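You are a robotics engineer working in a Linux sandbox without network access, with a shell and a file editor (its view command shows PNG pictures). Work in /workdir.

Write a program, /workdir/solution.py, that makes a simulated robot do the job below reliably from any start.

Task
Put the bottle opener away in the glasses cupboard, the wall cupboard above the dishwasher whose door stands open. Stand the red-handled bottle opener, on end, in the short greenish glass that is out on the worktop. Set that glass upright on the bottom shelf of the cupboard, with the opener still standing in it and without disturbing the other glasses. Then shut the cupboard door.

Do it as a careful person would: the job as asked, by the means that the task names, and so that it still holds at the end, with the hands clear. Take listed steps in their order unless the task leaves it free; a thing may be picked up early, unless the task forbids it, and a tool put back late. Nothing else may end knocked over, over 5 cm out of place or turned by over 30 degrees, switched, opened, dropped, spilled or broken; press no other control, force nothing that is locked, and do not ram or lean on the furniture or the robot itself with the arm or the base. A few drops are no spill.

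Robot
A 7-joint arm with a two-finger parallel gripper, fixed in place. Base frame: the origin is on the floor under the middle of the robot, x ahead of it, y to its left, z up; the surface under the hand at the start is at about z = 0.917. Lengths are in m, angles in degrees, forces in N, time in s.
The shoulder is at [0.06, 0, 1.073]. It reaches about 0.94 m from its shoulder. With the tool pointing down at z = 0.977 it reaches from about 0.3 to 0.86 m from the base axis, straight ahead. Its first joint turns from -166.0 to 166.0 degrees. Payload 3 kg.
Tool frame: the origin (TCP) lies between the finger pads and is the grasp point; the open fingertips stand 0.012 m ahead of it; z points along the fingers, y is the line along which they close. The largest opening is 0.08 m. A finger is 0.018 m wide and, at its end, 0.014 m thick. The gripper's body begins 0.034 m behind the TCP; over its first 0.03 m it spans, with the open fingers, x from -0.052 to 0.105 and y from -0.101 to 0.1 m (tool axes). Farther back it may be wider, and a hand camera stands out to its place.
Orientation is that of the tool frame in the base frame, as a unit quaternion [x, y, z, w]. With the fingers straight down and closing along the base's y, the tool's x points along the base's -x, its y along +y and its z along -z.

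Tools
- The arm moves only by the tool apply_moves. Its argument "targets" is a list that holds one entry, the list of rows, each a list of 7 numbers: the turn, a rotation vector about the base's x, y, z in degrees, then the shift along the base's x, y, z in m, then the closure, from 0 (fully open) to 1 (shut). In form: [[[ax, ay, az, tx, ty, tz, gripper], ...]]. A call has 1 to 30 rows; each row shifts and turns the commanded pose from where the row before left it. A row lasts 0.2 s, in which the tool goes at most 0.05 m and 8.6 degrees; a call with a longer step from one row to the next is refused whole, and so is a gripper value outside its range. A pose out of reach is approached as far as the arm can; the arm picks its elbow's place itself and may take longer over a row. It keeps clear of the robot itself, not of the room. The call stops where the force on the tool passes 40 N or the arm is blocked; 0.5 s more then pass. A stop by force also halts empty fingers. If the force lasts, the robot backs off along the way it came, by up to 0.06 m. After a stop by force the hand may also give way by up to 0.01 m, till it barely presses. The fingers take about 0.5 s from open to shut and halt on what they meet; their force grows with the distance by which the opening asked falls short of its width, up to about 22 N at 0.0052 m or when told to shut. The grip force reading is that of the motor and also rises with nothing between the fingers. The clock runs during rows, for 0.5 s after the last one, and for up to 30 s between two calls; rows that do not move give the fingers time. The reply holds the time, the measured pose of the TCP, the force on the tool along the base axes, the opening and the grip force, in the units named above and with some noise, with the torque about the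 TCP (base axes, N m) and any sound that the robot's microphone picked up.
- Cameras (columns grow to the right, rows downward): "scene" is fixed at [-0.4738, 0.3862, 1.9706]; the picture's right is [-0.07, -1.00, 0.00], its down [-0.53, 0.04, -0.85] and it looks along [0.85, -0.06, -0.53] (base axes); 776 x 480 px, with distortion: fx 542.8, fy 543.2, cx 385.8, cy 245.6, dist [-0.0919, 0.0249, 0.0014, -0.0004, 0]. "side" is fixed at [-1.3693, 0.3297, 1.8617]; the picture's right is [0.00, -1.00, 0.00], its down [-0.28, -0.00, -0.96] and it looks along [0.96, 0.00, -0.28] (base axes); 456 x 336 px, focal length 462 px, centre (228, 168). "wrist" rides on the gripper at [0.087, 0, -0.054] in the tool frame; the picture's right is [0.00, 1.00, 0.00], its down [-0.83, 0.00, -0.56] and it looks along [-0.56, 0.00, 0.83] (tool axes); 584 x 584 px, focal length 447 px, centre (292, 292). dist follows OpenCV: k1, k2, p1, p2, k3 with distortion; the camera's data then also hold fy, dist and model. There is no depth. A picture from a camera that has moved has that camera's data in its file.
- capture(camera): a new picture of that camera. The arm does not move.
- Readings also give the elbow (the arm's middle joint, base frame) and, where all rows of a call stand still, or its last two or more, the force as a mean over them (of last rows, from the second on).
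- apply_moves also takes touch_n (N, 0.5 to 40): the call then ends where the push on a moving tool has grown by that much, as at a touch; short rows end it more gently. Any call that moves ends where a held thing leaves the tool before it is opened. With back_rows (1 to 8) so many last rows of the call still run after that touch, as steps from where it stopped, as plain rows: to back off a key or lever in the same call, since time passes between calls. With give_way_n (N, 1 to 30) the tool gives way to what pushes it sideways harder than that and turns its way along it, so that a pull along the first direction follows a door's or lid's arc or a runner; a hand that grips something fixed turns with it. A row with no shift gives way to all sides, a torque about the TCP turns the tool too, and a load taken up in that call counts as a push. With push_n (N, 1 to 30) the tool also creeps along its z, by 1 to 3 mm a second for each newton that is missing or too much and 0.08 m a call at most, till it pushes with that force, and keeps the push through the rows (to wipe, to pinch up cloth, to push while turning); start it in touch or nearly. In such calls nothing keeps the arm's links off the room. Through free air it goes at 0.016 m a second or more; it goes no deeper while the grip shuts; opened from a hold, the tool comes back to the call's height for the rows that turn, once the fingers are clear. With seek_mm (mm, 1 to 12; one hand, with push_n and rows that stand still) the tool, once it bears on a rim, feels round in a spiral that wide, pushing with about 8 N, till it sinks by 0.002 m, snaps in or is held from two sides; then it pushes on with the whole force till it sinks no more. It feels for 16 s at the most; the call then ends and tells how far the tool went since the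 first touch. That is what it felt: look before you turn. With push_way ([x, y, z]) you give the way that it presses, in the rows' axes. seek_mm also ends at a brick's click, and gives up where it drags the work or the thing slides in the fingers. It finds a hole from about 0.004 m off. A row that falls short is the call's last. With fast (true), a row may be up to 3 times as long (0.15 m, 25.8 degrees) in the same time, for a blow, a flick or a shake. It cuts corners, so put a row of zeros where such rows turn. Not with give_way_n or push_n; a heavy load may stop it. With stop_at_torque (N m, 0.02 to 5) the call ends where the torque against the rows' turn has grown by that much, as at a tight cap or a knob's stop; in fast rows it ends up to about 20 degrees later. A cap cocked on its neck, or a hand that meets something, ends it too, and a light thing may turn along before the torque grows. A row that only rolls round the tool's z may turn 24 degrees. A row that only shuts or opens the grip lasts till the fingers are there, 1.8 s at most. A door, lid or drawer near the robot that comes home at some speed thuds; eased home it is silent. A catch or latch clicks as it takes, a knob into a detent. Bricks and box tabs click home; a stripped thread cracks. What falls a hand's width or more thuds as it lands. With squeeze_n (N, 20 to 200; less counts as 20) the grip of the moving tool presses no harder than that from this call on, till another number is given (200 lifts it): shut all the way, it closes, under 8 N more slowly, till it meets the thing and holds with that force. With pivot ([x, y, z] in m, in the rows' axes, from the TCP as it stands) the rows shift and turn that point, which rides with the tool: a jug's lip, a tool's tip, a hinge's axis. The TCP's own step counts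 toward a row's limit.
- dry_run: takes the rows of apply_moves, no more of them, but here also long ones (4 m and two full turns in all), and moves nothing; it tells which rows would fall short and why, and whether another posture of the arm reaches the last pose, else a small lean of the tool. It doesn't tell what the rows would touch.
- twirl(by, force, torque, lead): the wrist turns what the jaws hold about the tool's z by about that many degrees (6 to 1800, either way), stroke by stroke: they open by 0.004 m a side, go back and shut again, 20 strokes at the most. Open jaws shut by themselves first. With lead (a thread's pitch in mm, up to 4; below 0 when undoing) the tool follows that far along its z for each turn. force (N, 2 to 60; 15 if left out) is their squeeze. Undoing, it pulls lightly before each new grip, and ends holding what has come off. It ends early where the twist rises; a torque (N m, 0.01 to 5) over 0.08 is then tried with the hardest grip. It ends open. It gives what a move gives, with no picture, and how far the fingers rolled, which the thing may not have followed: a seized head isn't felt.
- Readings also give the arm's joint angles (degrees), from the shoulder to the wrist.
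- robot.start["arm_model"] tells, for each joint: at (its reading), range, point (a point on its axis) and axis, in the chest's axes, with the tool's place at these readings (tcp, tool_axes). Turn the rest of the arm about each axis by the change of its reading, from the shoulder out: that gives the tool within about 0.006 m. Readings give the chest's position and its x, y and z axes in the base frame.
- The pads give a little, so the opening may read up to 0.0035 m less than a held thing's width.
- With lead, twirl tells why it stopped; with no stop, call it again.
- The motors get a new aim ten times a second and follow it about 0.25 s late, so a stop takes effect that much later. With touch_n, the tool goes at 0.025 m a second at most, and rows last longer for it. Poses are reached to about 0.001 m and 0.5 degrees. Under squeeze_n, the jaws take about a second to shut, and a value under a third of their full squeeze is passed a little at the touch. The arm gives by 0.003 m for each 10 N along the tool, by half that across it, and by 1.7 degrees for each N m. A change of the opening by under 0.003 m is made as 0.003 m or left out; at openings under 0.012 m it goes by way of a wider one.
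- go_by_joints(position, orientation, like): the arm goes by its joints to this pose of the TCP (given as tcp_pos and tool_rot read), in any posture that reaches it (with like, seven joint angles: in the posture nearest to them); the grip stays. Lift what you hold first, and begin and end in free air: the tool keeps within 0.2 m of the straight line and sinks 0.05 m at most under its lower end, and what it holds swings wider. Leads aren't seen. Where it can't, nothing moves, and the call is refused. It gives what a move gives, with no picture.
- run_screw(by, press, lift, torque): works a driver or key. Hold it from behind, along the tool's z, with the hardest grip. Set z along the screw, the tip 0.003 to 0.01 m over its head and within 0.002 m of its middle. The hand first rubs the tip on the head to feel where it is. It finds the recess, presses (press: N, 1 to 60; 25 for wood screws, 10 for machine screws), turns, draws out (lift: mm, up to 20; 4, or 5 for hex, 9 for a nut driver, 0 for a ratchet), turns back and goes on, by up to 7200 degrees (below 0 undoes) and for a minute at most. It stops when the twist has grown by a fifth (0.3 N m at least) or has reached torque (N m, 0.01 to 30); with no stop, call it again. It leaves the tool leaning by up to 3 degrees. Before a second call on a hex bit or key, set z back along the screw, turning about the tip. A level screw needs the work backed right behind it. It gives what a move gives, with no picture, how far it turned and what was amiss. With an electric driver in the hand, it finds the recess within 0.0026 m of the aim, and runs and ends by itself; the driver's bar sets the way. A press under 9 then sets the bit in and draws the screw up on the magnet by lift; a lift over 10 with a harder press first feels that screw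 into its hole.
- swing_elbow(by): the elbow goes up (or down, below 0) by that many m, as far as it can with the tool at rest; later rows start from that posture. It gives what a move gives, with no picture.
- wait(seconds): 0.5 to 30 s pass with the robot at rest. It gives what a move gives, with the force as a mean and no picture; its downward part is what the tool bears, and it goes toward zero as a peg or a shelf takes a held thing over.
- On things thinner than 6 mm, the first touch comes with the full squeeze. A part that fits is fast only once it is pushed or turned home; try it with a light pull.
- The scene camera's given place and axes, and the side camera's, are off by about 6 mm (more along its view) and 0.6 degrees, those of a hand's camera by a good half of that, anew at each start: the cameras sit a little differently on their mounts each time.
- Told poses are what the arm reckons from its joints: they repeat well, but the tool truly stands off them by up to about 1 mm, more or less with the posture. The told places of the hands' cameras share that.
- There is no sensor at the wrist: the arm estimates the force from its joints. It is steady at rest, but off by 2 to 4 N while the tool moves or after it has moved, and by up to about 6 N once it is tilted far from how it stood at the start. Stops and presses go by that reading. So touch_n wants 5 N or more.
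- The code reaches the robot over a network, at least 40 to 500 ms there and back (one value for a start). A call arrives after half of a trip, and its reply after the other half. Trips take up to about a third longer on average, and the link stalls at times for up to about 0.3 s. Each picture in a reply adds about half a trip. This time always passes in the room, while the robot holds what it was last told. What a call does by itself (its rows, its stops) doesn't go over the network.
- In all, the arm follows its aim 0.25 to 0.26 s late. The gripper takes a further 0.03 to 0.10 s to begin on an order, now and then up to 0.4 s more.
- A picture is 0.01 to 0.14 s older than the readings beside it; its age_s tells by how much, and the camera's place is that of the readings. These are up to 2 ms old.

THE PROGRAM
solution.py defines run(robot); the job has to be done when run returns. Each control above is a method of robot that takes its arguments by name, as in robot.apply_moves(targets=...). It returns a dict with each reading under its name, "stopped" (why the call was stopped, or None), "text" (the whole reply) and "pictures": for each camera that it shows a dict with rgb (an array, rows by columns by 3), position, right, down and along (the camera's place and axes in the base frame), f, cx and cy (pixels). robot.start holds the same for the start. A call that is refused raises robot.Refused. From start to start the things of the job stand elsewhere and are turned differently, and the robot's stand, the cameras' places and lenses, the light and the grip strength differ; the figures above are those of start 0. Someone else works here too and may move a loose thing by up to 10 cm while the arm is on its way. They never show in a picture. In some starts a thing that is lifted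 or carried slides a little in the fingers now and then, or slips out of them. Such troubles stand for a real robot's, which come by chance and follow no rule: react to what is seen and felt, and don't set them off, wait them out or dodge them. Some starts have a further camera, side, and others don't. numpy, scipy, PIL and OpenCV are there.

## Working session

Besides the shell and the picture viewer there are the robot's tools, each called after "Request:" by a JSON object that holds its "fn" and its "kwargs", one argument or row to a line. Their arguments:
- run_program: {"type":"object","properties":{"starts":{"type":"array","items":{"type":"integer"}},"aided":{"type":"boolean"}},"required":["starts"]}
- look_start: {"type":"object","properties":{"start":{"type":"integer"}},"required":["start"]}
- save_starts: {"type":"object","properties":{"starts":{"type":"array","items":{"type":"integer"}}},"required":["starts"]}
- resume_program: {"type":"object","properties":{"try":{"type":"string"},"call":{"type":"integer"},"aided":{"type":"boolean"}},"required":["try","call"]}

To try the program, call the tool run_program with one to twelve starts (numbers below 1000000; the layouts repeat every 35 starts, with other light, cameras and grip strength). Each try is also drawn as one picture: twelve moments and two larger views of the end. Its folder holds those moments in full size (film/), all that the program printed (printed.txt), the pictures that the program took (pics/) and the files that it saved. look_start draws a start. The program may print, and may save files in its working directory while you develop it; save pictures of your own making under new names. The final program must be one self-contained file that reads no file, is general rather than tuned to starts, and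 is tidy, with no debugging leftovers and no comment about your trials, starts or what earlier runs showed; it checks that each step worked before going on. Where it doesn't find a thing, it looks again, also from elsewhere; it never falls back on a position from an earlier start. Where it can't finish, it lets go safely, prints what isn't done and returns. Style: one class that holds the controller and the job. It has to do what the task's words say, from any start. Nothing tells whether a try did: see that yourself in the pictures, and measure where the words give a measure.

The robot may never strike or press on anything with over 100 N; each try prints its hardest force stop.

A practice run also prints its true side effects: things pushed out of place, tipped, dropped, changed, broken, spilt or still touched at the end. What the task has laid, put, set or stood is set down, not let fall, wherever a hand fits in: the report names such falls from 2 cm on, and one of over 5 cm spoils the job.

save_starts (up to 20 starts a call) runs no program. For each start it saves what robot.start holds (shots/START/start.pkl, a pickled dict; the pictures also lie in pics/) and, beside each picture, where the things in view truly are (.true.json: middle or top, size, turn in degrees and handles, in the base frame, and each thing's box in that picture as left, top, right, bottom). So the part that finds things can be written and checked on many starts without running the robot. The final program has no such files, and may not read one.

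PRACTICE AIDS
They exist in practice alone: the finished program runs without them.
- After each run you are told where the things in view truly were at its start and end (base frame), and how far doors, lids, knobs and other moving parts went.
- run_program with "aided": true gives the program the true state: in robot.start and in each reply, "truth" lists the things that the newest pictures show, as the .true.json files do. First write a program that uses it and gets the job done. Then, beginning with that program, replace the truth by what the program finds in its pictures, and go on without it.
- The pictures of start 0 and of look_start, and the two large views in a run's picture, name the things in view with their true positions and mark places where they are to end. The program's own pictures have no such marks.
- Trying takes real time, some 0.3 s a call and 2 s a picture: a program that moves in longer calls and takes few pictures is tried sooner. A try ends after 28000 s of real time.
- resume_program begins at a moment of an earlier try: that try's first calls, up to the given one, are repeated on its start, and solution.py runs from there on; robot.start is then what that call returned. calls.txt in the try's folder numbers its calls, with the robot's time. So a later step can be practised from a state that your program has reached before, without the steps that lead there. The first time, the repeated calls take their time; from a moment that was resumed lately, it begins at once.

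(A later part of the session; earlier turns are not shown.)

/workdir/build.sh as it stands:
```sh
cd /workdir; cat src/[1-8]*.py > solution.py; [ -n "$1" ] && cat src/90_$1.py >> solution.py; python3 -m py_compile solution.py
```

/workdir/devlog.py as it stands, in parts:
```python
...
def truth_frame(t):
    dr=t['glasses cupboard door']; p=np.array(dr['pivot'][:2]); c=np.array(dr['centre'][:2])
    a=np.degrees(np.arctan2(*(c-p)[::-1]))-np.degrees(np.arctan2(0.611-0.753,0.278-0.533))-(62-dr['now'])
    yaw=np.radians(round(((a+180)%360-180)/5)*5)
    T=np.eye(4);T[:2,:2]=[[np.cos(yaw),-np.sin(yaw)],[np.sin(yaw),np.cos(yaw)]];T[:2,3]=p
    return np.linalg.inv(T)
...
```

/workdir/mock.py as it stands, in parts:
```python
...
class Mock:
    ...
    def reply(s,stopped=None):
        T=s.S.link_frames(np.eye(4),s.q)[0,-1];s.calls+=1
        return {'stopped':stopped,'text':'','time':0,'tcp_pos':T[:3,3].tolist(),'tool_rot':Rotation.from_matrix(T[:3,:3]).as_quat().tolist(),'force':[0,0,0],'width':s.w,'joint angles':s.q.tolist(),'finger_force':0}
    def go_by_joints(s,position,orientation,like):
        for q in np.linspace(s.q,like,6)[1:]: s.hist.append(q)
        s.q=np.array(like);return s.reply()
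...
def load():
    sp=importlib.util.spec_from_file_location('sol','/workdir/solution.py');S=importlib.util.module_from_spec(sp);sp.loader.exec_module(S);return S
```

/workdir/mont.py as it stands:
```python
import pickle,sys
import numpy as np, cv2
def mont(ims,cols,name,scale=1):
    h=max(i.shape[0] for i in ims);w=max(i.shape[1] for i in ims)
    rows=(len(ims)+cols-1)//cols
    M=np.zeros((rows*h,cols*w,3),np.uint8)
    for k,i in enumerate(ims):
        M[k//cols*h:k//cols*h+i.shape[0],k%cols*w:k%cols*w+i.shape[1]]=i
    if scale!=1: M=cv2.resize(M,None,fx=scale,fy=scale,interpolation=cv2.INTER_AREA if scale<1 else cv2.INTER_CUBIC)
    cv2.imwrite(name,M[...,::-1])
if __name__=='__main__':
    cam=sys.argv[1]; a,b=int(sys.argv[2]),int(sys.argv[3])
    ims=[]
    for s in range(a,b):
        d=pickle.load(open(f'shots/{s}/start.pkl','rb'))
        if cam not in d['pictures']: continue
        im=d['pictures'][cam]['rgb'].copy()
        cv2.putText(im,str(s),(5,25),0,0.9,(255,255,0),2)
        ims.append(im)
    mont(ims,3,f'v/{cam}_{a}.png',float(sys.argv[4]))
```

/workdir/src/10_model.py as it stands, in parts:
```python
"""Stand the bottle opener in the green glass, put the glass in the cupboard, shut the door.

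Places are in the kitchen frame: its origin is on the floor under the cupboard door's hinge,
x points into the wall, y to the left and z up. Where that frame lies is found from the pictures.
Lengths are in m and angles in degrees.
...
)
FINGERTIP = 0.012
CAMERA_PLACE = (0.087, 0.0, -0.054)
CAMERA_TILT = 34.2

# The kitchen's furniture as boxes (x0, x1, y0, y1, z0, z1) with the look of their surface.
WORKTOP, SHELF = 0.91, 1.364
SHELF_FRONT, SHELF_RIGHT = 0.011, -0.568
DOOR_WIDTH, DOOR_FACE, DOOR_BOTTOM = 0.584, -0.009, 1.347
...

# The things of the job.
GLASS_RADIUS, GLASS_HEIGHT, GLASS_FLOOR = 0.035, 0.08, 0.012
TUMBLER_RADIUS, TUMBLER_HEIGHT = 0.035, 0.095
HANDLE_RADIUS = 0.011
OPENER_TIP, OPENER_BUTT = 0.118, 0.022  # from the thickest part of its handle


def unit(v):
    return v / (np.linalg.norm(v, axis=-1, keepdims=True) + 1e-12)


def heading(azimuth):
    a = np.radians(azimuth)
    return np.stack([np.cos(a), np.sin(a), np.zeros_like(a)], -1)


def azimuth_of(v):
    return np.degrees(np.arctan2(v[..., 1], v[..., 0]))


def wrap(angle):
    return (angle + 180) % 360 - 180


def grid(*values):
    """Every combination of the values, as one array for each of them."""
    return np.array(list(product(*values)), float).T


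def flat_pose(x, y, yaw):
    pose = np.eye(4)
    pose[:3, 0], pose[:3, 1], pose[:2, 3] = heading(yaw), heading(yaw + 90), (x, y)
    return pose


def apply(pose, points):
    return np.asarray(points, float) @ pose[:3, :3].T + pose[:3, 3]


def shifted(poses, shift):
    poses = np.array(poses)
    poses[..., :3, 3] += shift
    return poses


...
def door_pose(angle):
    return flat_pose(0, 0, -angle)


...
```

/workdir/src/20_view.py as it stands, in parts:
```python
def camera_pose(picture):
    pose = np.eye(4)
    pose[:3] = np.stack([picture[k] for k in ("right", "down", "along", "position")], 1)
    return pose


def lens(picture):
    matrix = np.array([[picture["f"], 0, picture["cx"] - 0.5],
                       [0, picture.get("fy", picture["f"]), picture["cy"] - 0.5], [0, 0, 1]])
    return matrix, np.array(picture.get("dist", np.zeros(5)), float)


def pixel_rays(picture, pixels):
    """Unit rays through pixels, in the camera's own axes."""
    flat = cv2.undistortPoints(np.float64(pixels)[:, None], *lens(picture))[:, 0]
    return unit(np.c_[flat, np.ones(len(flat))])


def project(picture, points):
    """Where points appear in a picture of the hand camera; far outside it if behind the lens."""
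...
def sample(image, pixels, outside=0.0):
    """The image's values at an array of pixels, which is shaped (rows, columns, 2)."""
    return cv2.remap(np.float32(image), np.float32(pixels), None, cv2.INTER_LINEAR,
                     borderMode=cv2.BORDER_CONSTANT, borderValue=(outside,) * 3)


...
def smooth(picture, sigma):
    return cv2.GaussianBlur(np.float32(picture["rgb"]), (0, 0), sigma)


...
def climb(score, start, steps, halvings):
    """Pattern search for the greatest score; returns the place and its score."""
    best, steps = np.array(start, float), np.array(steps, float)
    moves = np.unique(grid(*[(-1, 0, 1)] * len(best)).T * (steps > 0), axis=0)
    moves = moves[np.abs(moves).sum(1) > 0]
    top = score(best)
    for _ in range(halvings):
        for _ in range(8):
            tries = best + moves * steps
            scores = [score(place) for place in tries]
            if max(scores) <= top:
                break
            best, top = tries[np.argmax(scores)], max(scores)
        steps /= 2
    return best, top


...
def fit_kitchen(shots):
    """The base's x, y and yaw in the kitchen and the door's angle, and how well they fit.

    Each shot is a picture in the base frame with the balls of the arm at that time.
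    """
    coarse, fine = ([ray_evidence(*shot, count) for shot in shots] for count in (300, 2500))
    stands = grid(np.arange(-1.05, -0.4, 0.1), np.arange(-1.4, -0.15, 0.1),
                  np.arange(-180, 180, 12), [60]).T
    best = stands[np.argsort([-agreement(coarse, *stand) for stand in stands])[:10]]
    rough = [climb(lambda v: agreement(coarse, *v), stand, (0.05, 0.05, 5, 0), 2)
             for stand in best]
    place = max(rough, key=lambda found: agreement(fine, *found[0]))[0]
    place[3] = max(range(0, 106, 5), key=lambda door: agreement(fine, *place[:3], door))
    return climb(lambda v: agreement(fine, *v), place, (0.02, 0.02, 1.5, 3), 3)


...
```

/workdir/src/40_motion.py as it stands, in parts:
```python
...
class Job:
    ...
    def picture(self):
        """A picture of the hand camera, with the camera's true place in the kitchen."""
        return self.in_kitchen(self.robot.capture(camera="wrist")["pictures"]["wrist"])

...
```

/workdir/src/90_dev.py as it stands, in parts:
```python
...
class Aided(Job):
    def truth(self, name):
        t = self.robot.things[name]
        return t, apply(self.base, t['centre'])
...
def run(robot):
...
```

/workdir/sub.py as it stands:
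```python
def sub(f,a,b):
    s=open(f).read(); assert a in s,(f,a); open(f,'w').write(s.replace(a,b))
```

View /workdir/v/a.png

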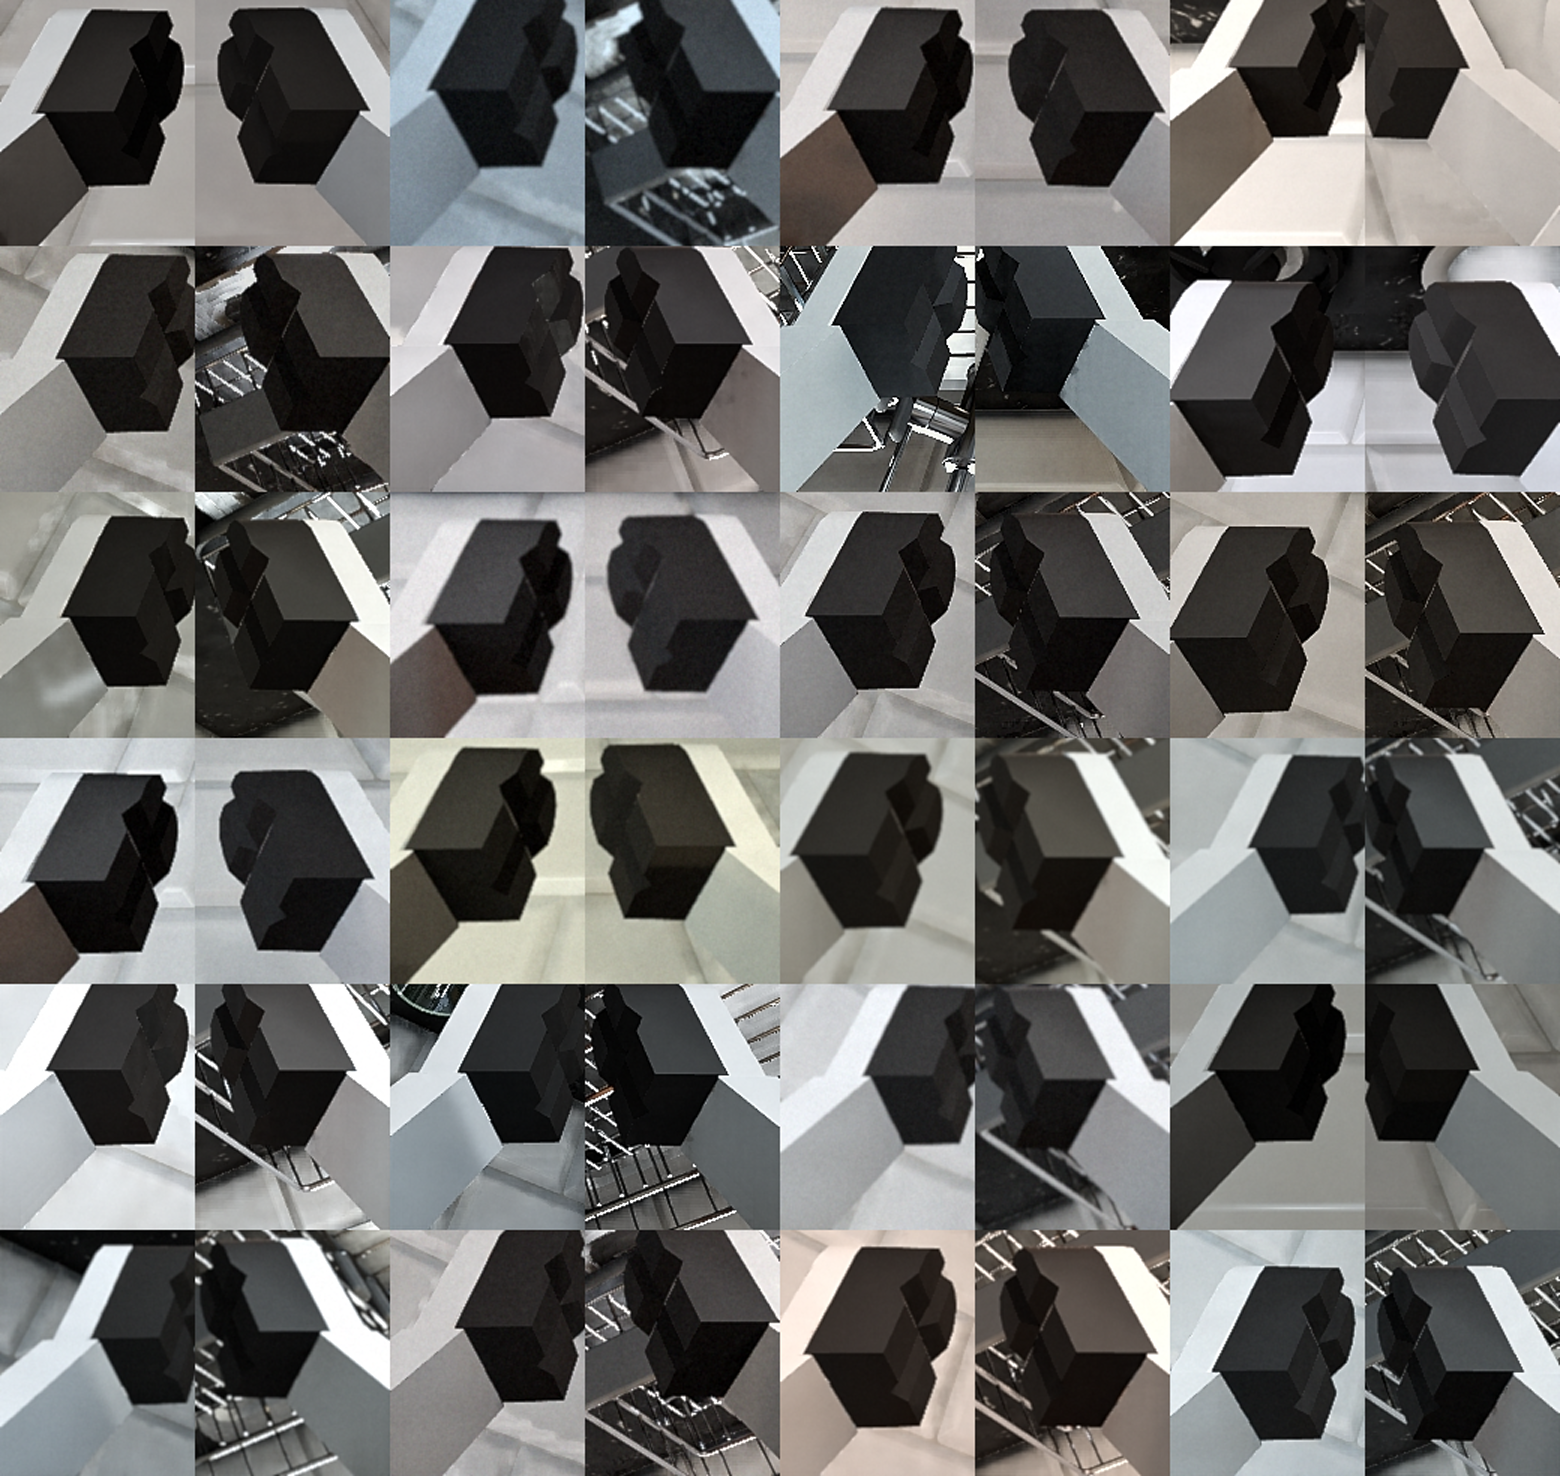

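```bash
cd /workdir; export OMP_NUM_THREADS=1 OPENBLAS_NUM_THREADS=1; python3 - <<'E'
from sub import sub
sub('src/10_model.py','''def flat_pose(x, y, yaw):
    pose = np.eye(4)
    pose[:3, 0], pose[:3, 1], pose[:2, 3] = heading(yaw), heading(yaw + 90), (x, y)
    return pose


def apply(pose, points):
    return np.asarray(points, float) @ pose[:3, :3].T + pose[:3, 3]


def shifted(poses, shift):
    poses = np.array(poses)
    poses[..., :3, 3] += shift
    return poses
''','''def place(x, y, z):
    return np.stack(np.broadcast_arrays(x, y, z), -1).astype(float)


def shifted(poses, shift):
    offsets = np.zeros(np.shape(shift)[:-1] + (4, 4))
    offsets[..., :3, 3] = shift
    return poses + offsets


def flat_pose(x, y, yaw):
    poses = np.tile(np.eye(4), np.shape(yaw) + (1, 1))
    poses[..., :3, 0], poses[..., :3, 1] = heading(yaw), heading(yaw + 90)
    return shifted(poses, place(x, y, 0))


def apply(pose, points):
    return np.asarray(points, float) @ pose[:3, :3].T + pose[:3, 3]
''')
sub('src/20_view.py','''    best, steps = np.array(start, float), np.array(steps, float)''','''    best, steps = np.array(start, float), np.array(steps, float)''')
E
grep -n "place" src/20_view.py | head -20
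cat > src/30_fine.py <<'E'


def shades(picture):
    """How light and how wood-coloured each pixel is, in steps of a clear contrast."""
    rgb = smooth(picture, 0.8)
    red, green = rgb[..., 0], rgb[..., 1]
    return {"light": np.log(rgb.mean(-1) + 12) / 0.5, "wood": (red - green) / (red + green + 40) / 0.08}


def edge_score(picture, edges, poses):
    """How well the picture shows the edges, for each of the poses that they might have.

    An edge is (one end, other end, way to the side that has more of a shade, that shade).
    """
    images, total = shades(picture), 0.0
    for a, b, side, shade in edges:
        line = np.linspace(a, b, 20)
        points = np.vstack([line, line[10] + 0.002 * np.array(side)])
        pixels = project(picture, points @ np.swapaxes(poses[:, :3, :3], 1, 2) + poses[:, None, :3, 3])
        normal = unit(pixels[:, 11] - pixels[:, 10])[:, ::-1] * (1, -1)
        normal *= np.sign(((pixels[:, -1] - pixels[:, 10]) * normal).sum(1, keepdims=True))
        for width in (1.2, 2.5, 5):
            more, less = (sample(images[shade], pixels[:, :-1] + way * normal[:, None], np.nan)
                          for way in (width, -width))
            total += np.nan_to_num(np.tanh(more - less)).mean(1) / 3
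    return total


def search(score, spans, count):
    """Where within the spans about zero a score of many places at once is greatest."""
    best, spans = np.zeros(len(spans)), np.array(spans, float)
    for _ in range(3):
        tries = best + grid(*np.linspace(-spans, spans, count).T).T
        scores = score(*tries.T)
        best, spans, count = tries[scores.argmax()], spans * 3 / (count - 1), 9
    return best, scores.max()
E
sed -i 's/\bplace = max(rough/stand = max(rough/; s/    place\[3\] = max(range(0, 106, 5), key=lambda door: agreement(fine, \*place\[:3\], door))/    stand[3] = max(range(0, 106, 5), key=lambda door: agreement(fine, *stand[:3], door))/; s/agreement(fine, \*v), place, (0.02/agreement(fine, *v), stand, (0.02/; s/score(place) for place in tries/score(values) for values in tries/' src/20_view.py
./build.sh dev
cat > /tmp/f.py <<'E'
import sys;sys.path.insert(0,'/workdir')
import mock,numpy as np,pickle
from scipy.spatial.transform import Rotation
S=mock.load()
pics=[]
for s in range(40):
    d=pickle.load(open(f'/workdir/shots/{s}/start.pkl','rb'));p=d['pictures']['wrist']
    T=S.shifted(np.eye(4),d['tcp_pos']);T[:3,:3]=Rotation.from_quat(d['tool_rot']).as_matrix()
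    P=np.linalg.inv(T)@S.camera_pose(p)
    pics.append(dict(p,**dict(zip(("right", "down", "along", "position"), P[:3].T))))
print(np.array([p['position'] for p in pics]).std(0),np.array([p['along'] for p in pics]).std(0),np.std([p['f'] for p in pics]),pics[0]['position'],pics[0]['along'])
def edges(y,z0,y2,y3):
    E=[]
    for s in(-1,1):
        E+=[((.009,s*y,z0+.001),(.009,s*y,z0+.016),(0,s,0),'light'),((.008,s*y2,z0),(-.007,s*y3,z0),(0,s,0),'light')]
    return E
def fit(p,E): return S.search(lambda *v:S.edge_score(p,E,S.shifted(np.eye(4),S.place(*v))),(.008,)*3,17)
par=np.array([.049,-.007,.048,.048])
for it in range(3):
    R=[fit(p,edges(*par)) for p in pics];D=np.array([r[0] for r in R]);print(par,D.mean(0),D.std(0),np.sort([r[1] for r in R]).round(1)[[0,1,2,20,-1]])
    Ps=[S.shifted(np.eye(4),d-D.mean(0)*0)[None] for d in D]
    par,sc=S.climb(lambda v:np.mean([S.edge_score(p,edges(*v),P)[0] for p,P in list(zip(pics,Ps))[:12]]),par,(.0,.0,.0005,.0005),2)
    m=D.mean(0)
    # move the model so that the mean offset is nil: slide along the line of sight back to x=.009
    cam=np.array([.087,0,-.054]);q=np.array([.009,par[0],par[1]])+m*(1,0,1);k=(.009-cam[0])/(q[0]-cam[0]);q=cam+(q-cam)*k
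    par=np.array([q[1],q[2],par[2]*k,par[3]*k])
print((D*1000).round(1)[:12])
E
python3 /tmp/f.py
```

```text
59:    """Pattern search for the greatest score; returns the place and its score."""
67:            scores = [score(place) for place in tries]
113:    place = max(rough, key=lambda found: agreement(fine, *found[0]))[0]
114:    place[3] = max(range(0, 106, 5), key=lambda door: agreement(fine, *place[:3], door))
115:    return climb(lambda v: agreement(fine, *v), place, (0.02, 0.02, 1.5, 3), 3)
[0.0006 0.0006 0.0002] [0.0008 0.0009 0.0005] 0.0 [ 0.0871  0.0004 -0.0528] [-0.5624 -0.0002  0.8268]
[ 0.049 -0.007  0.048  0.048] [0.0002 0.0006 0.0018] [0.0031 0.0018 0.0037] [3.1 3.5 3.6 3.8 3.9]
[ 0.0491 -0.0051  0.0481  0.0481] [ 0.      0.0006 -0.    ] [0.0031 0.0018 0.0037] [3.1 3.5 3.6 3.8 3.9]
[ 0.0491 -0.0051  0.0481  0.0481] [-0.      0.0006 -0.    ] [0.0031 0.0018 0.0037] [3.1 3.5 3.6 3.8 3.9]
[[ 2.6  1.2 -1.8]
 [ 7.1  2.1 -1.4]
 [ 3.1  3.4 -1.9]
 [-1.6 -2.   7.9]
 [ 4.   4.  -1.8]
 [ 1.4  1.   0.5]
 [-0.5 -1.6  4.8]
 [ 4.4  1.4 -8.4]
 [-3.1  1.1 -0.8]
 [ 0.2  0.2 -3. ]
 [ 0.5 -0.6 -2.4]
 [ 3.8 -1.4 -6.4]]
```

```bash
cd /workdir; export OMP_NUM_THREADS=1 OPENBLAS_NUM_THREADS=1
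cat > /tmp/f.py <<'E'
import sys;sys.path.insert(0,'/workdir')
import mock,numpy as np,pickle
from scipy.spatial.transform import Rotation
np.set_printoptions(precision=4,suppress=True,linewidth=200)
S=mock.load()
L=pickle.load(open('/workdir/runs/006_start9/log.pkl','rb'))
for n,name,a,r in L[:50]:
    if 'tcp_pos' in r: d=r
    if 'wrist' in r['pictures']:
        p=r['pictures']['wrist']
        T=S.shifted(np.eye(4),d['tcp_pos']);T[:3,:3]=Rotation.from_quat(d['tool_rot']).as_matrix()
        P=np.linalg.inv(T)@S.camera_pose(p);print(n,P[:3,3],P[:3,2],d['width'])
E
python3 /tmp/f.py
```

```text
0 [ 0.0866 -0.0006 -0.0529] [-0.562   0.0006  0.8272] 0.0799
2 [ 0.0866 -0.0008 -0.0528] [-0.5625  0.0001  0.8268] 0.0799
4 [ 0.0863 -0.0008 -0.052 ] [-0.5621  0.0001  0.8272] 0.04
6 [ 0.0864 -0.0008 -0.0529] [-0.5623 -0.      0.8269] 0.0
9 [ 0.0868 -0.0008 -0.0526] [-0.561   0.0015  0.8278] 0.0799
11 [ 0.0867 -0.0011 -0.0529] [-0.5627  0.0009  0.8267] 0.0799
13 [ 0.0859 -0.0009 -0.0531] [-0.5609  0.0015  0.828 ] 0.0799
20 [ 0.0872 -0.0001 -0.0527] [-0.5627  0.0012  0.8268] 0.0799
27 [ 0.0873  0.0002 -0.0532] [-0.5614  0.0001  0.8275] 0.0209
32 [ 0.0865  0.0004 -0.0526] [-0.5623 -0.0001  0.8271] 0.0209
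34 [ 0.0862  0.0005 -0.0526] [-0.5629  0.0005  0.8266] 0.0209
37 [ 0.0864  0.0003 -0.0524] [-0.5638  0.0004  0.826 ] 0.0209
39 [ 0.0864  0.0002 -0.0524] [-0.5634  0.0004  0.8261] 0.0798
41 [ 0.0862  0.0001 -0.0529] [-0.563   0.0003  0.8264] 0.0798
43 [ 0.086   0.0006 -0.0528] [-0.5635  0.0004  0.8262] 0.0798
45 [ 0.0863 -0.0003 -0.0532] [-0.5626  0.0004  0.8267] 0.0798
47 [ 0.0861 -0.0002 -0.0523] [-0.5643 -0.      0.8255] 0.0798
49 [ 0.0861  0.0003 -0.0528] [-0.5622 -0.0001  0.827 ] 0.0669
```

```bash
cd /workdir; export OMP_NUM_THREADS=1 OPENBLAS_NUM_THREADS=1; python3 - <<'E'
from sub import sub
sub('src/10_model.py','''FINGERTIP = 0.012
CAMERA_PLACE = (0.087, 0.0, -0.054)
CAMERA_TILT = 34.2
''','''FINGERTIP = 0.012
''')
sub('src/10_model.py','''# The things of the job.
''','''# Edges to look for: one end, the other end, the way to the side with more of a shade, that shade.
PAD_EDGES = [edge for s in (-1, 1) for edge in (  # the open fingers' black pads, in the tool frame
    ((0.009, s * 0.0491, -0.004), (0.009, s * 0.0491, 0.011), (0, s, 0), "light"),
    ((0.008, s * 0.0481, -0.005), (-0.007, s * 0.0481, -0.005), (0, s, 0), "light"))]
KITCHEN_EDGES = (
    ((SHELF_FRONT, -0.56, 1.346), (SHELF_FRONT, -0.1, 1.346), (0, 0, -1), "wood"),
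    ((SHELF_FRONT, SHELF_RIGHT, 1.37), (SHELF_FRONT, SHELF_RIGHT, 1.6), (0, -1, 0), "wood"),
    ((SHELF_FRONT, -0.587, 1.37), (SHELF_FRONT, -0.587, 1.6), (0, 1, 0), "wood"),
    ((0.287, -0.75, WORKTOP), (0.287, -0.1, WORKTOP), (0, 0, 1), "light"),
    ((-0.315, -0.6, WORKTOP), (-0.315, -0.02, WORKTOP), (-1, 0, 0), "light"),
)
DOOR_EDGES = (
    ((0, -0.05, DOOR_BOTTOM), (0, -DOOR_WIDTH, DOOR_BOTTOM), (0, 0, 1), "wood"),
    ((0, -DOOR_WIDTH, DOOR_BOTTOM), (0, -DOOR_WIDTH, 1.65), (0, 1, 0), "wood"),
    ((-0.037, -0.524, 1.38), (-0.037, -0.524, 1.58), (0, 1, 0), "wood"),
    ((-0.037, -0.536, 1.38), (-0.037, -0.536, 1.58), (0, -1, 0), "wood"),
)

# The things of the job.
''')
sub('src/30_fine.py','''    """How well the picture shows the edges, for each of the poses that they might have.

    An edge is (one end, other end, way to the side that has more of a shade, that shade).
    """''','''    """How well the picture shows the edges, for each of the poses that they might have."""''')
sub('src/20_view.py','''def lens(picture):''','''def seen_from(pose, picture):
    return dict(picture, **dict(zip(("right", "down", "along", "position"), pose[:3].T)))


def lens(picture):''')
E
./build.sh dev
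cat > vlog.py <<'E'
"""pictures of a logged run, in the true kitchen frame with calibrated mount"""
import sys;sys.path.insert(0,'/workdir')
import mock,numpy as np,pickle,devlog,cv2,glob
from scipy.spatial.transform import Rotation
from mont import mont
np.set_printoptions(precision=4,suppress=True,linewidth=200)
S=mock.load()
def tool(d):
    T=S.shifted(np.eye(4),d['tcp_pos']);T[:3,:3]=Rotation.from_quat(d['tool_rot']).as_matrix();return T
class Run:
    def __init__(s,run):
        if not isinstance(run,str) or run.isdigit(): run=glob.glob('/workdir/runs/%03d_*'%int(run))[0]
        s.name=run;L=pickle.load(open(run+'/log.pkl','rb'));d=L[0][3];p=d['pictures']['wrist']
        cam=np.linalg.inv(tool(d))@S.camera_pose(p);p=S.seen_from(cam,p)
        off,s.cal=S.search(lambda *v:S.edge_score(p,S.PAD_EDGES,S.shifted(np.eye(4),S.place(*v))),(.014,)*3,23)
        s.cam=S.shifted(cam,-off);s.off=off;th={};s.pics={};s.truth={};s.tool={};s.state={};s.tags={};s.tumblers=[]
        for n,name,a,r in L:
            for x in r.get('truth') or []:
                if x['name']=='green glass' and x['centre'][2]>1.7: continue
                th[x['name']]=x
                if x['name']=='water glass' and not any(np.linalg.norm(np.subtract(x['centre'],t))<.02 for t in s.tumblers): s.tumblers.append(x['centre'])
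            if n==0: s.base=devlog.truth_frame(th)
            if 'tcp_pos' in r: d=r
            if 'wrist' in r['pictures']:
                s.tool[n]=s.base@tool(d);s.pics[n]=S.seen_from(s.tool[n]@s.cam,r['pictures']['wrist']);s.truth[n]=dict(th);s.state[n]=d;s.tags[n]=r.get('tag')
        s.tumblers=S.apply(s.base,s.tumblers)
    def glass(s,n): return S.apply(s.base,s.truth[n]['green glass']['centre'])
    def opener(s,n):
        t=s.truth[n]['bottle opener'];c=S.apply(s.base,t['centre']);h=S.apply(s.base,t['handles'][0]);w=S.unit(c-h);return c-w*.048,w
    def tagged(s,t): return [n for n in s.pics if s.tags[n]==t]
def draw(pic,points,im=None,col=(0,255,0)):
    im=pic['rgb'].copy() if im is None else im
    for u in S.project(pic,np.reshape(points,(-1,3))): cv2.circle(im,tuple(int(v) for v in np.round(u)),1,col,-1)
    return im
def edge_points(E,pose=np.eye(4)): return S.apply(pose,np.vstack([np.linspace(a,b,20) for a,b,_,_ in E]))
E
cat > /tmp/f.py <<'E'
from vlog import *
R=Run(6);print(R.off,R.cal)
ims=[draw(R.pics[n],edge_points(S.KITCHEN_EDGES)) for n in (2,9,11)]+[draw(R.pics[n],edge_points(S.DOOR_EDGES,S.door_pose(R.truth[n]['glasses cupboard door']['now']))) for n in (93,105,111)]
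mont(ims,3,'v/a.png',1)
E
PYTHONPATH=. python3 /tmp/f.py
```

```text
Traceback (most recent call last):
  File "/tmp/f.py", line 1, in <module>
    from vlog import *
  File "/workdir/vlog.py", line 3, in <module>
    import mock,numpy as np,pickle,devlog,cv2,glob
ModuleNotFoundError: No module named 'cv2'
```

View /workdir/v/a.png

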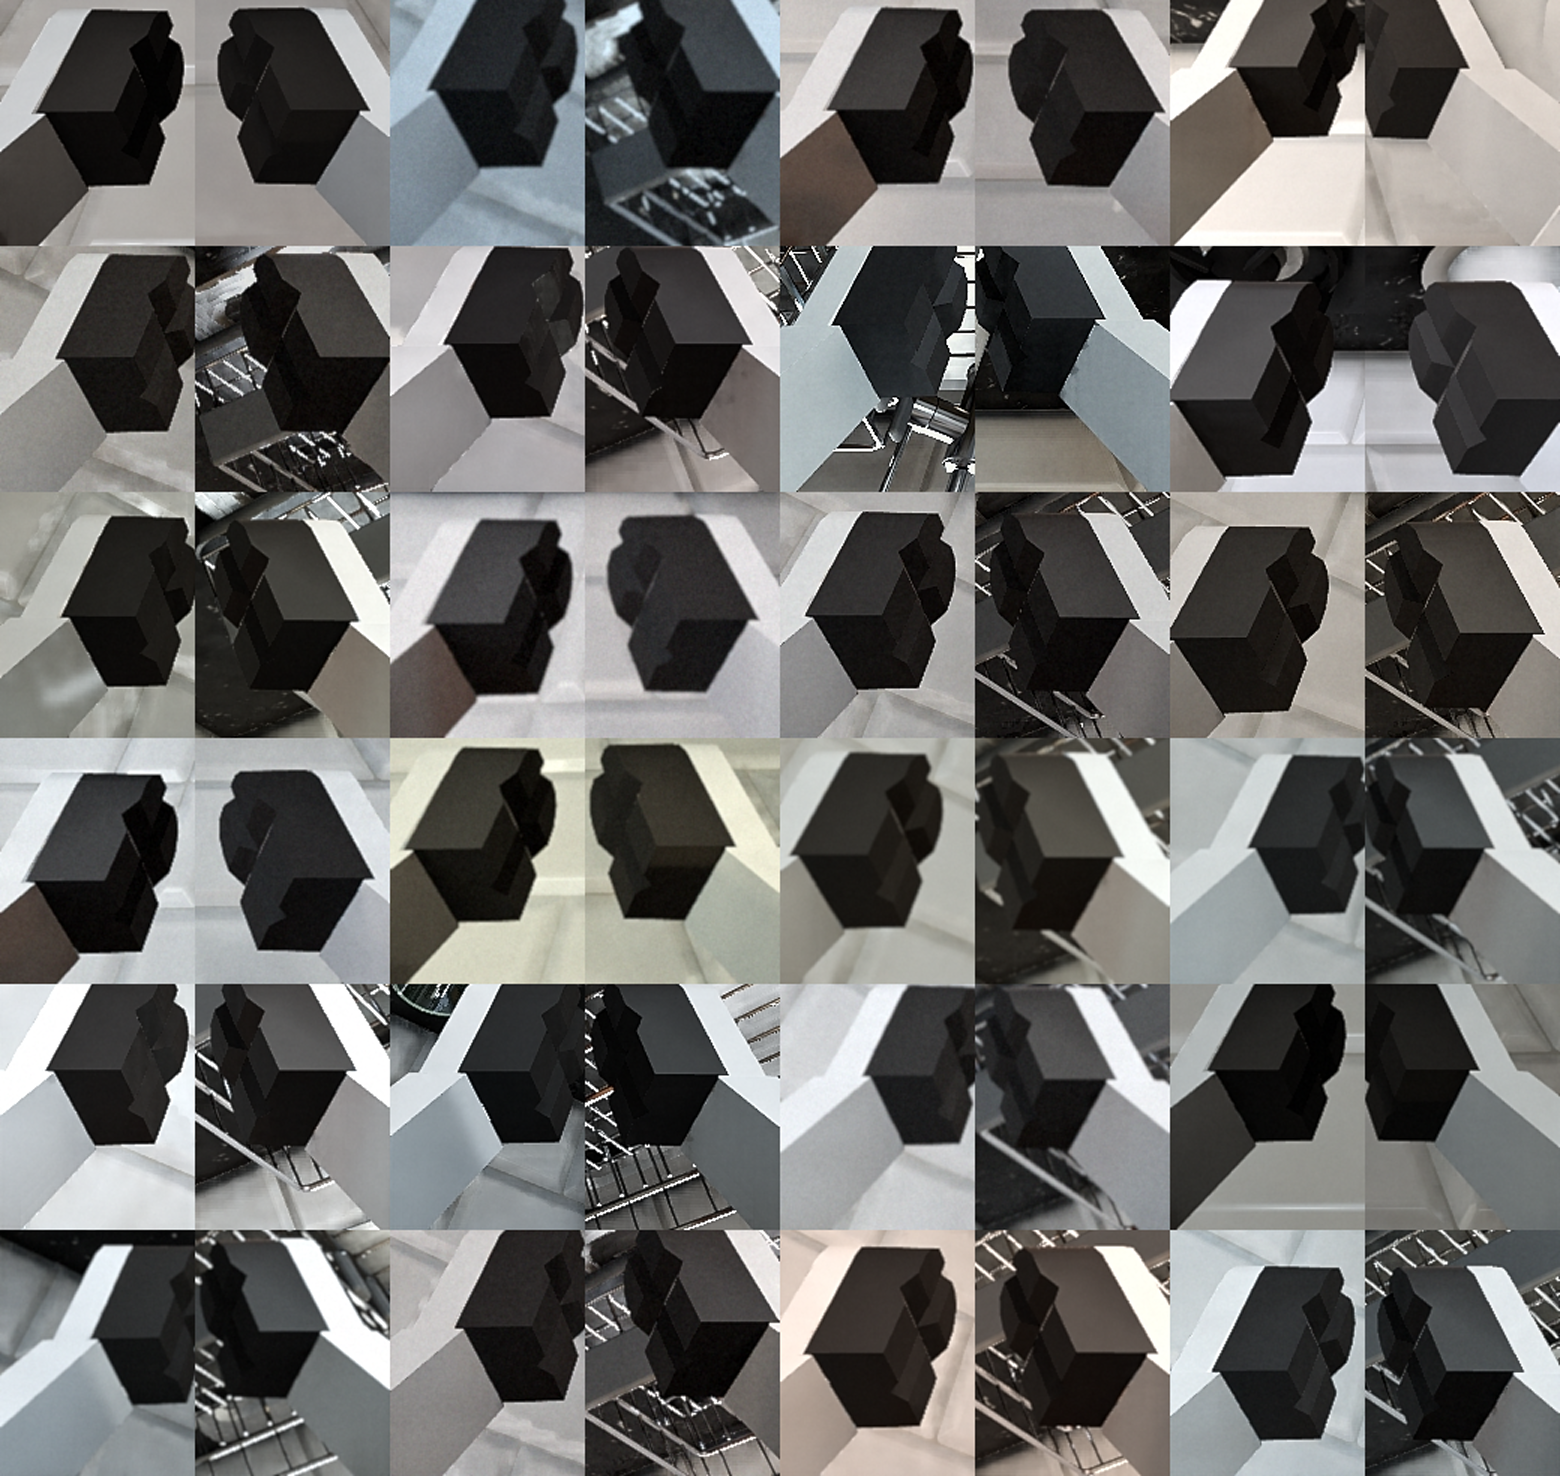

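```bash
cd /workdir; export OMP_NUM_THREADS=1 OPENBLAS_NUM_THREADS=1; python3 - < /tmp/f.py && echo done
```

```text
[ 0.0003  0.0003 -0.003 ] 3.7754118
done
```

View /workdir/v/a.png

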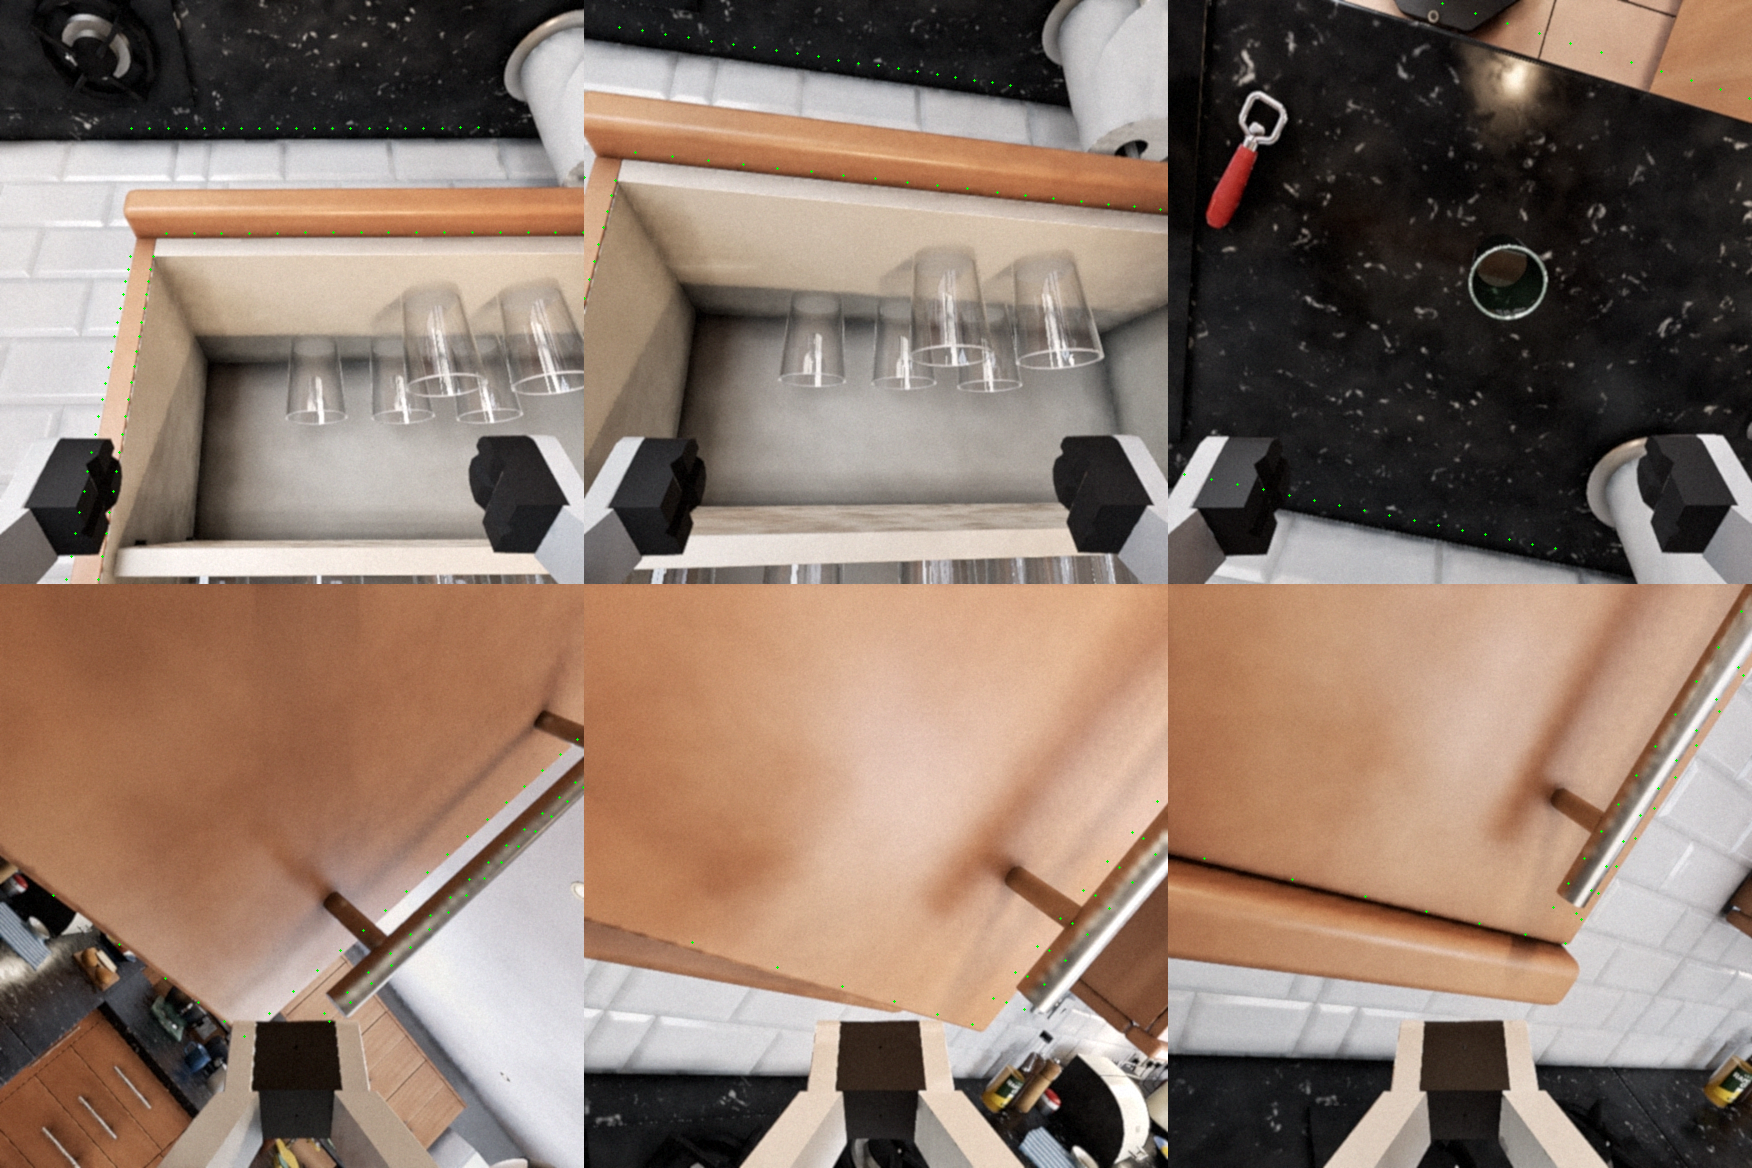

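```bash
cd /workdir; export OMP_NUM_THREADS=1 OPENBLAS_NUM_THREADS=1; cat >> src/30_fine.py <<'E'


def find_rims(picture, middle, span, radius, contrast):
    """Level, bright rings within a span of a point, best first, as (score, place)."""
    size = max(int(picture["f"] * 0.004 / np.linalg.norm(picture["position"] - middle)), 2)
    disc = cv2.getStructuringElement(cv2.MORPH_ELLIPSE, (2 * size + 1,) * 2)
    ridges = np.tanh(cv2.morphologyEx(shades(picture)["light"], cv2.MORPH_TOPHAT, disc) / contrast)
    steps = np.arange(-span - 0.045, span + 0.045, 0.001)
    plane = middle + place(steps[:, None], steps, 0)
    off = np.abs(np.hypot(*np.mgrid[-45:46, -45:46]) / 1000 - radius)
    on, beside = off < 0.001, (off > 0.004) & (off < 0.008)
    scores = cv2.filter2D(sample(ridges, project(picture, plane)), -1,
                          on / on.sum() - beside / beside.sum())[45:-45, 45:-45]
    plane, rims = plane[45:-45, 45:-45], []
    for _ in range(10):
        best = np.unravel_index(scores.argmax(), scores.shape)
        rims.append((scores[best], plane[best]))
        scores[np.linalg.norm(plane - plane[best], axis=-1) < 2 * radius - 0.005] = -1
    return rims


def red_patches(picture):
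    """The outlines of the largest red patches."""
    red, green, blue = np.moveaxis(smooth(picture, 1.0), -1, 0)
    mask = np.uint8((red - green > 0.3 * (red + green) + 6) & (green - blue < 0.3 * (red - green)))
    mask = cv2.morphologyEx(mask, cv2.MORPH_CLOSE, np.ones((7, 7)))
    outlines = cv2.findContours(mask, cv2.RETR_EXTERNAL, cv2.CHAIN_APPROX_SIMPLE)[0]
    return [outline[:, 0] for outline in sorted(outlines, key=cv2.contourArea, reverse=True)[:4]
            if cv2.contourArea(outline) > 150]


def filled(picture, pixels):
    mask = np.zeros(picture["rgb"].shape[:2], np.uint8)
    return cv2.fillConvexPoly(mask, cv2.convexHull(np.int32(pixels * 16)), 1, shift=4)


def handle_match(picture, patch, middle, way):
    """The overlap of a filled patch with the opener's handle, if that points along the way."""
    across = unit(np.cross(way, (0.3, 0.5, 0.8)))
    circle = heading(np.arange(0, 360, 20.0))[:, :2] @ (across, np.cross(way, across))
    points = np.vstack([middle + along * way + radius * circle for along, radius in HANDLE])
    handle = filled(picture, project(picture, points))
    return cv2.countNonZero(handle & patch) / max(cv2.countNonZero(handle | patch), 1)


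def find_lying_opener(picture):
    """The best match for the opener on the worktop, its handle's middle and its head's azimuth."""
    best = (0.0, None, None)
    for outline in red_patches(picture):
        rays = pixel_rays(picture, outline) @ camera_pose(picture)[:3, :3].T
        if rays[:, 2].max() > -0.1:
            continue
        points = picture["position"] + rays * (OPENER_AXIS - picture["position"][2]) / rays[:, 2:]
        (x, y), (length, width), angle = cv2.minAreaRect(np.float32(points[:, :2]))
        if not 0.05 < max(length, width) < 0.2:
            continue
        patch = filled(picture, outline)
        for head in angle + 90 * (width > length) + np.array([0, 180]):
            start = (*((x, y) - 0.022 * heading(head)[:2]), head)
            found, match = climb(lambda v: handle_match(picture, patch, place(*v[:2], OPENER_AXIS),
                                                        heading(v[2])), start, (0.004, 0.004, 4), 4)
            if match > best[0]:
                best = (match, place(*found[:2], OPENER_AXIS), found[2])
    return best
E
python3 - <<'E'
from sub import sub
sub('src/10_model.py','''HANDLE_RADIUS = 0.011
OPENER_TIP, OPENER_BUTT = 0.118, 0.022  # from the thickest part of its handle
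''','''HANDLE = ((-0.022, 0.006), (-0.012, 0.0112), (0.005, 0.0112), (0.066, 0.0052))  # along it, radius
OPENER_TIP = 0.118  # from the thickest part of its handle, which is called its middle here
OPENER_AXIS = WORKTOP + 0.0115
''')
E
./build.sh dev
python3 - <<'E'
from vlog import *
import time
R=Run(6)
for n in (11,13,32,34,39,41,43,45,47,49,51,62,67,69,71,73,75):
    g=R.glass(n)+(0,0,.04);t=time.time()
    r=S.find_rims(R.pics[n],g+(.003,.004,0),0.3 if n<14 else .12,.034,.6)
    print(n,[round(float(x[0]),2) for x in r[:3]],(r[0][1]-g)[:2]*1000,'%.2f'%(time.time()-t))
print(R.tumblers)
for n in (2,9):
  for rad in (.033,.035,.036):
    r=S.find_rims(R.pics[n],np.array([.15,-.3,1.459]),.27,rad,.3);print(n,rad,[(round(float(a),2),*b[:2].round(3).tolist()) for a,b in r[:8]])
ims=[]
for n in (11,20):
    t=time.time();m,p,h=S.find_lying_opener(R.pics[n]);o,w=R.opener(n);print(n,m,(p-o)*1000,S.wrap(h-S.azimuth_of(w)),time.time()-t)
for n in (11,20,27,32,41,43,47,62,67,75,93,111):
    im=R.pics[n]['rgb'].copy()
    for o in S.red_patches(R.pics[n]): cv2.polylines(im,[o],True,(0,255,255),1)
    o,w=R.opener(n);a=S.unit(np.cross(w,(.3,.5,.8)));c=S.heading(np.arange(0,360,10.))[:,:2]@(a,np.cross(w,a))
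    P=S.project(R.pics[n],np.vstack([o+s*w+r*c for s,r in S.HANDLE]));cv2.polylines(im,[cv2.convexHull(np.int32(P.round()))],True,(0,255,0),1)
    ims.append(im)
mont(ims,4,'v/a.png',.8)
E
```

```text
11 [0.84, 0.24, 0.19] [ 0. -1.] 0.17
13 [0.75, 0.23, 0.18] [ 0. -1.] 0.15
32 [0.72, 0.17, 0.15] [-1.  0.] 0.03
34 [0.13, 0.12, 0.12] [ 64. -75.] 0.03
39 [0.26, 0.12, 0.11] [0. 0.] 0.04
41 [0.64, 0.17, 0.14] [0. 0.] 0.03
43 [0.61, 0.14, 0.14] [-1.  1.] 0.04
45 [0.6, 0.19, 0.14] [-2.  1.] 0.05
47 [0.36, 0.13, 0.12] [-1.  0.] 0.07
49 [0.39, 0.15, 0.13] [-1.  0.] 0.07
51 [0.36, 0.15, 0.14] [0. 0.] 0.07
62 [0.28, 0.12, 0.1] [0. 0.] 0.07
67 [0.42, 0.3, 0.24] [0. 0.] 0.07
69 [0.36, 0.18, 0.14] [0. 0.] 0.07
71 [0.35, 0.17, 0.13] [0. 0.] 0.07
73 [0.48, 0.18, 0.12] [-2.  1.] 0.05
75 [0.73, 0.18, 0.16] [-3.  1.] 0.03
[[ 0.092 -0.311  1.412]
 [ 0.087 -0.214  1.412]
 [ 0.217 -0.323  1.412]
 [ 0.217 -0.223  1.412]
 [ 0.217 -0.423  1.412]]
2 0.033 [(0.37, 0.084, -0.218), (0.29, 0.214, -0.224), (0.29, 0.089, -0.311), (0.19, 0.215, -0.321), (0.16, 0.216, -0.422), (0.15, 0.031, -0.421), (0.14, 0.046, -0.358), (0.14, 0.03, -0.286)]
2 0.035 [(0.36, 0.215, -0.224), (0.35, 0.083, -0.216), (0.32, 0.09, -0.312), (0.25, 0.217, -0.323), (0.23, 0.218, -0.423), (0.14, 0.046, -0.361), (0.13, 0.158, -0.455), (0.12, 0.023, -0.297)]
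2 0.036 [(0.33, 0.083, -0.215), (0.33, 0.215, -0.224), (0.31, 0.091, -0.314), (0.23, 0.217, -0.323), (0.22, 0.219, -0.423), (0.14, 0.08, -0.391), (0.13, 0.023, -0.295), (0.12, 0.158, -0.456)]
9 0.033 [(0.43, 0.086, -0.215), (0.25, 0.093, -0.312), (0.21, 0.218, -0.222), (0.17, 0.22, -0.32), (0.13, 0.221, -0.421), (0.12, 0.049, -0.358), (0.12, 0.163, -0.451), (0.11, 0.164, -0.388)]
9 0.035 [(0.51, 0.087, -0.214), (0.32, 0.22, -0.222), (0.29, 0.093, -0.315), (0.23, 0.222, -0.322), (0.23, 0.224, -0.423), (0.17, 0.069, -0.391), (0.14, 0.162, -0.387), (0.12, 0.162, -0.453)]
9 0.036 [(0.46, 0.088, -0.214), (0.33, 0.222, -0.221), (0.28, 0.094, -0.315), (0.24, 0.225, -0.423), (0.23, 0.223, -0.322), (0.15, 0.024, -0.296), (0.14, 0.07, -0.391), (0.13, 0.162, -0.386)]
11 0.7350221149979895 [-37.9291  12.2774   1.0317] 179.7342555254976 0.05176806449890137
20 0.8785836177474403 [-0.6532  0.3981  1.0317] -2.0420201092680372 0.060622453689575195
```

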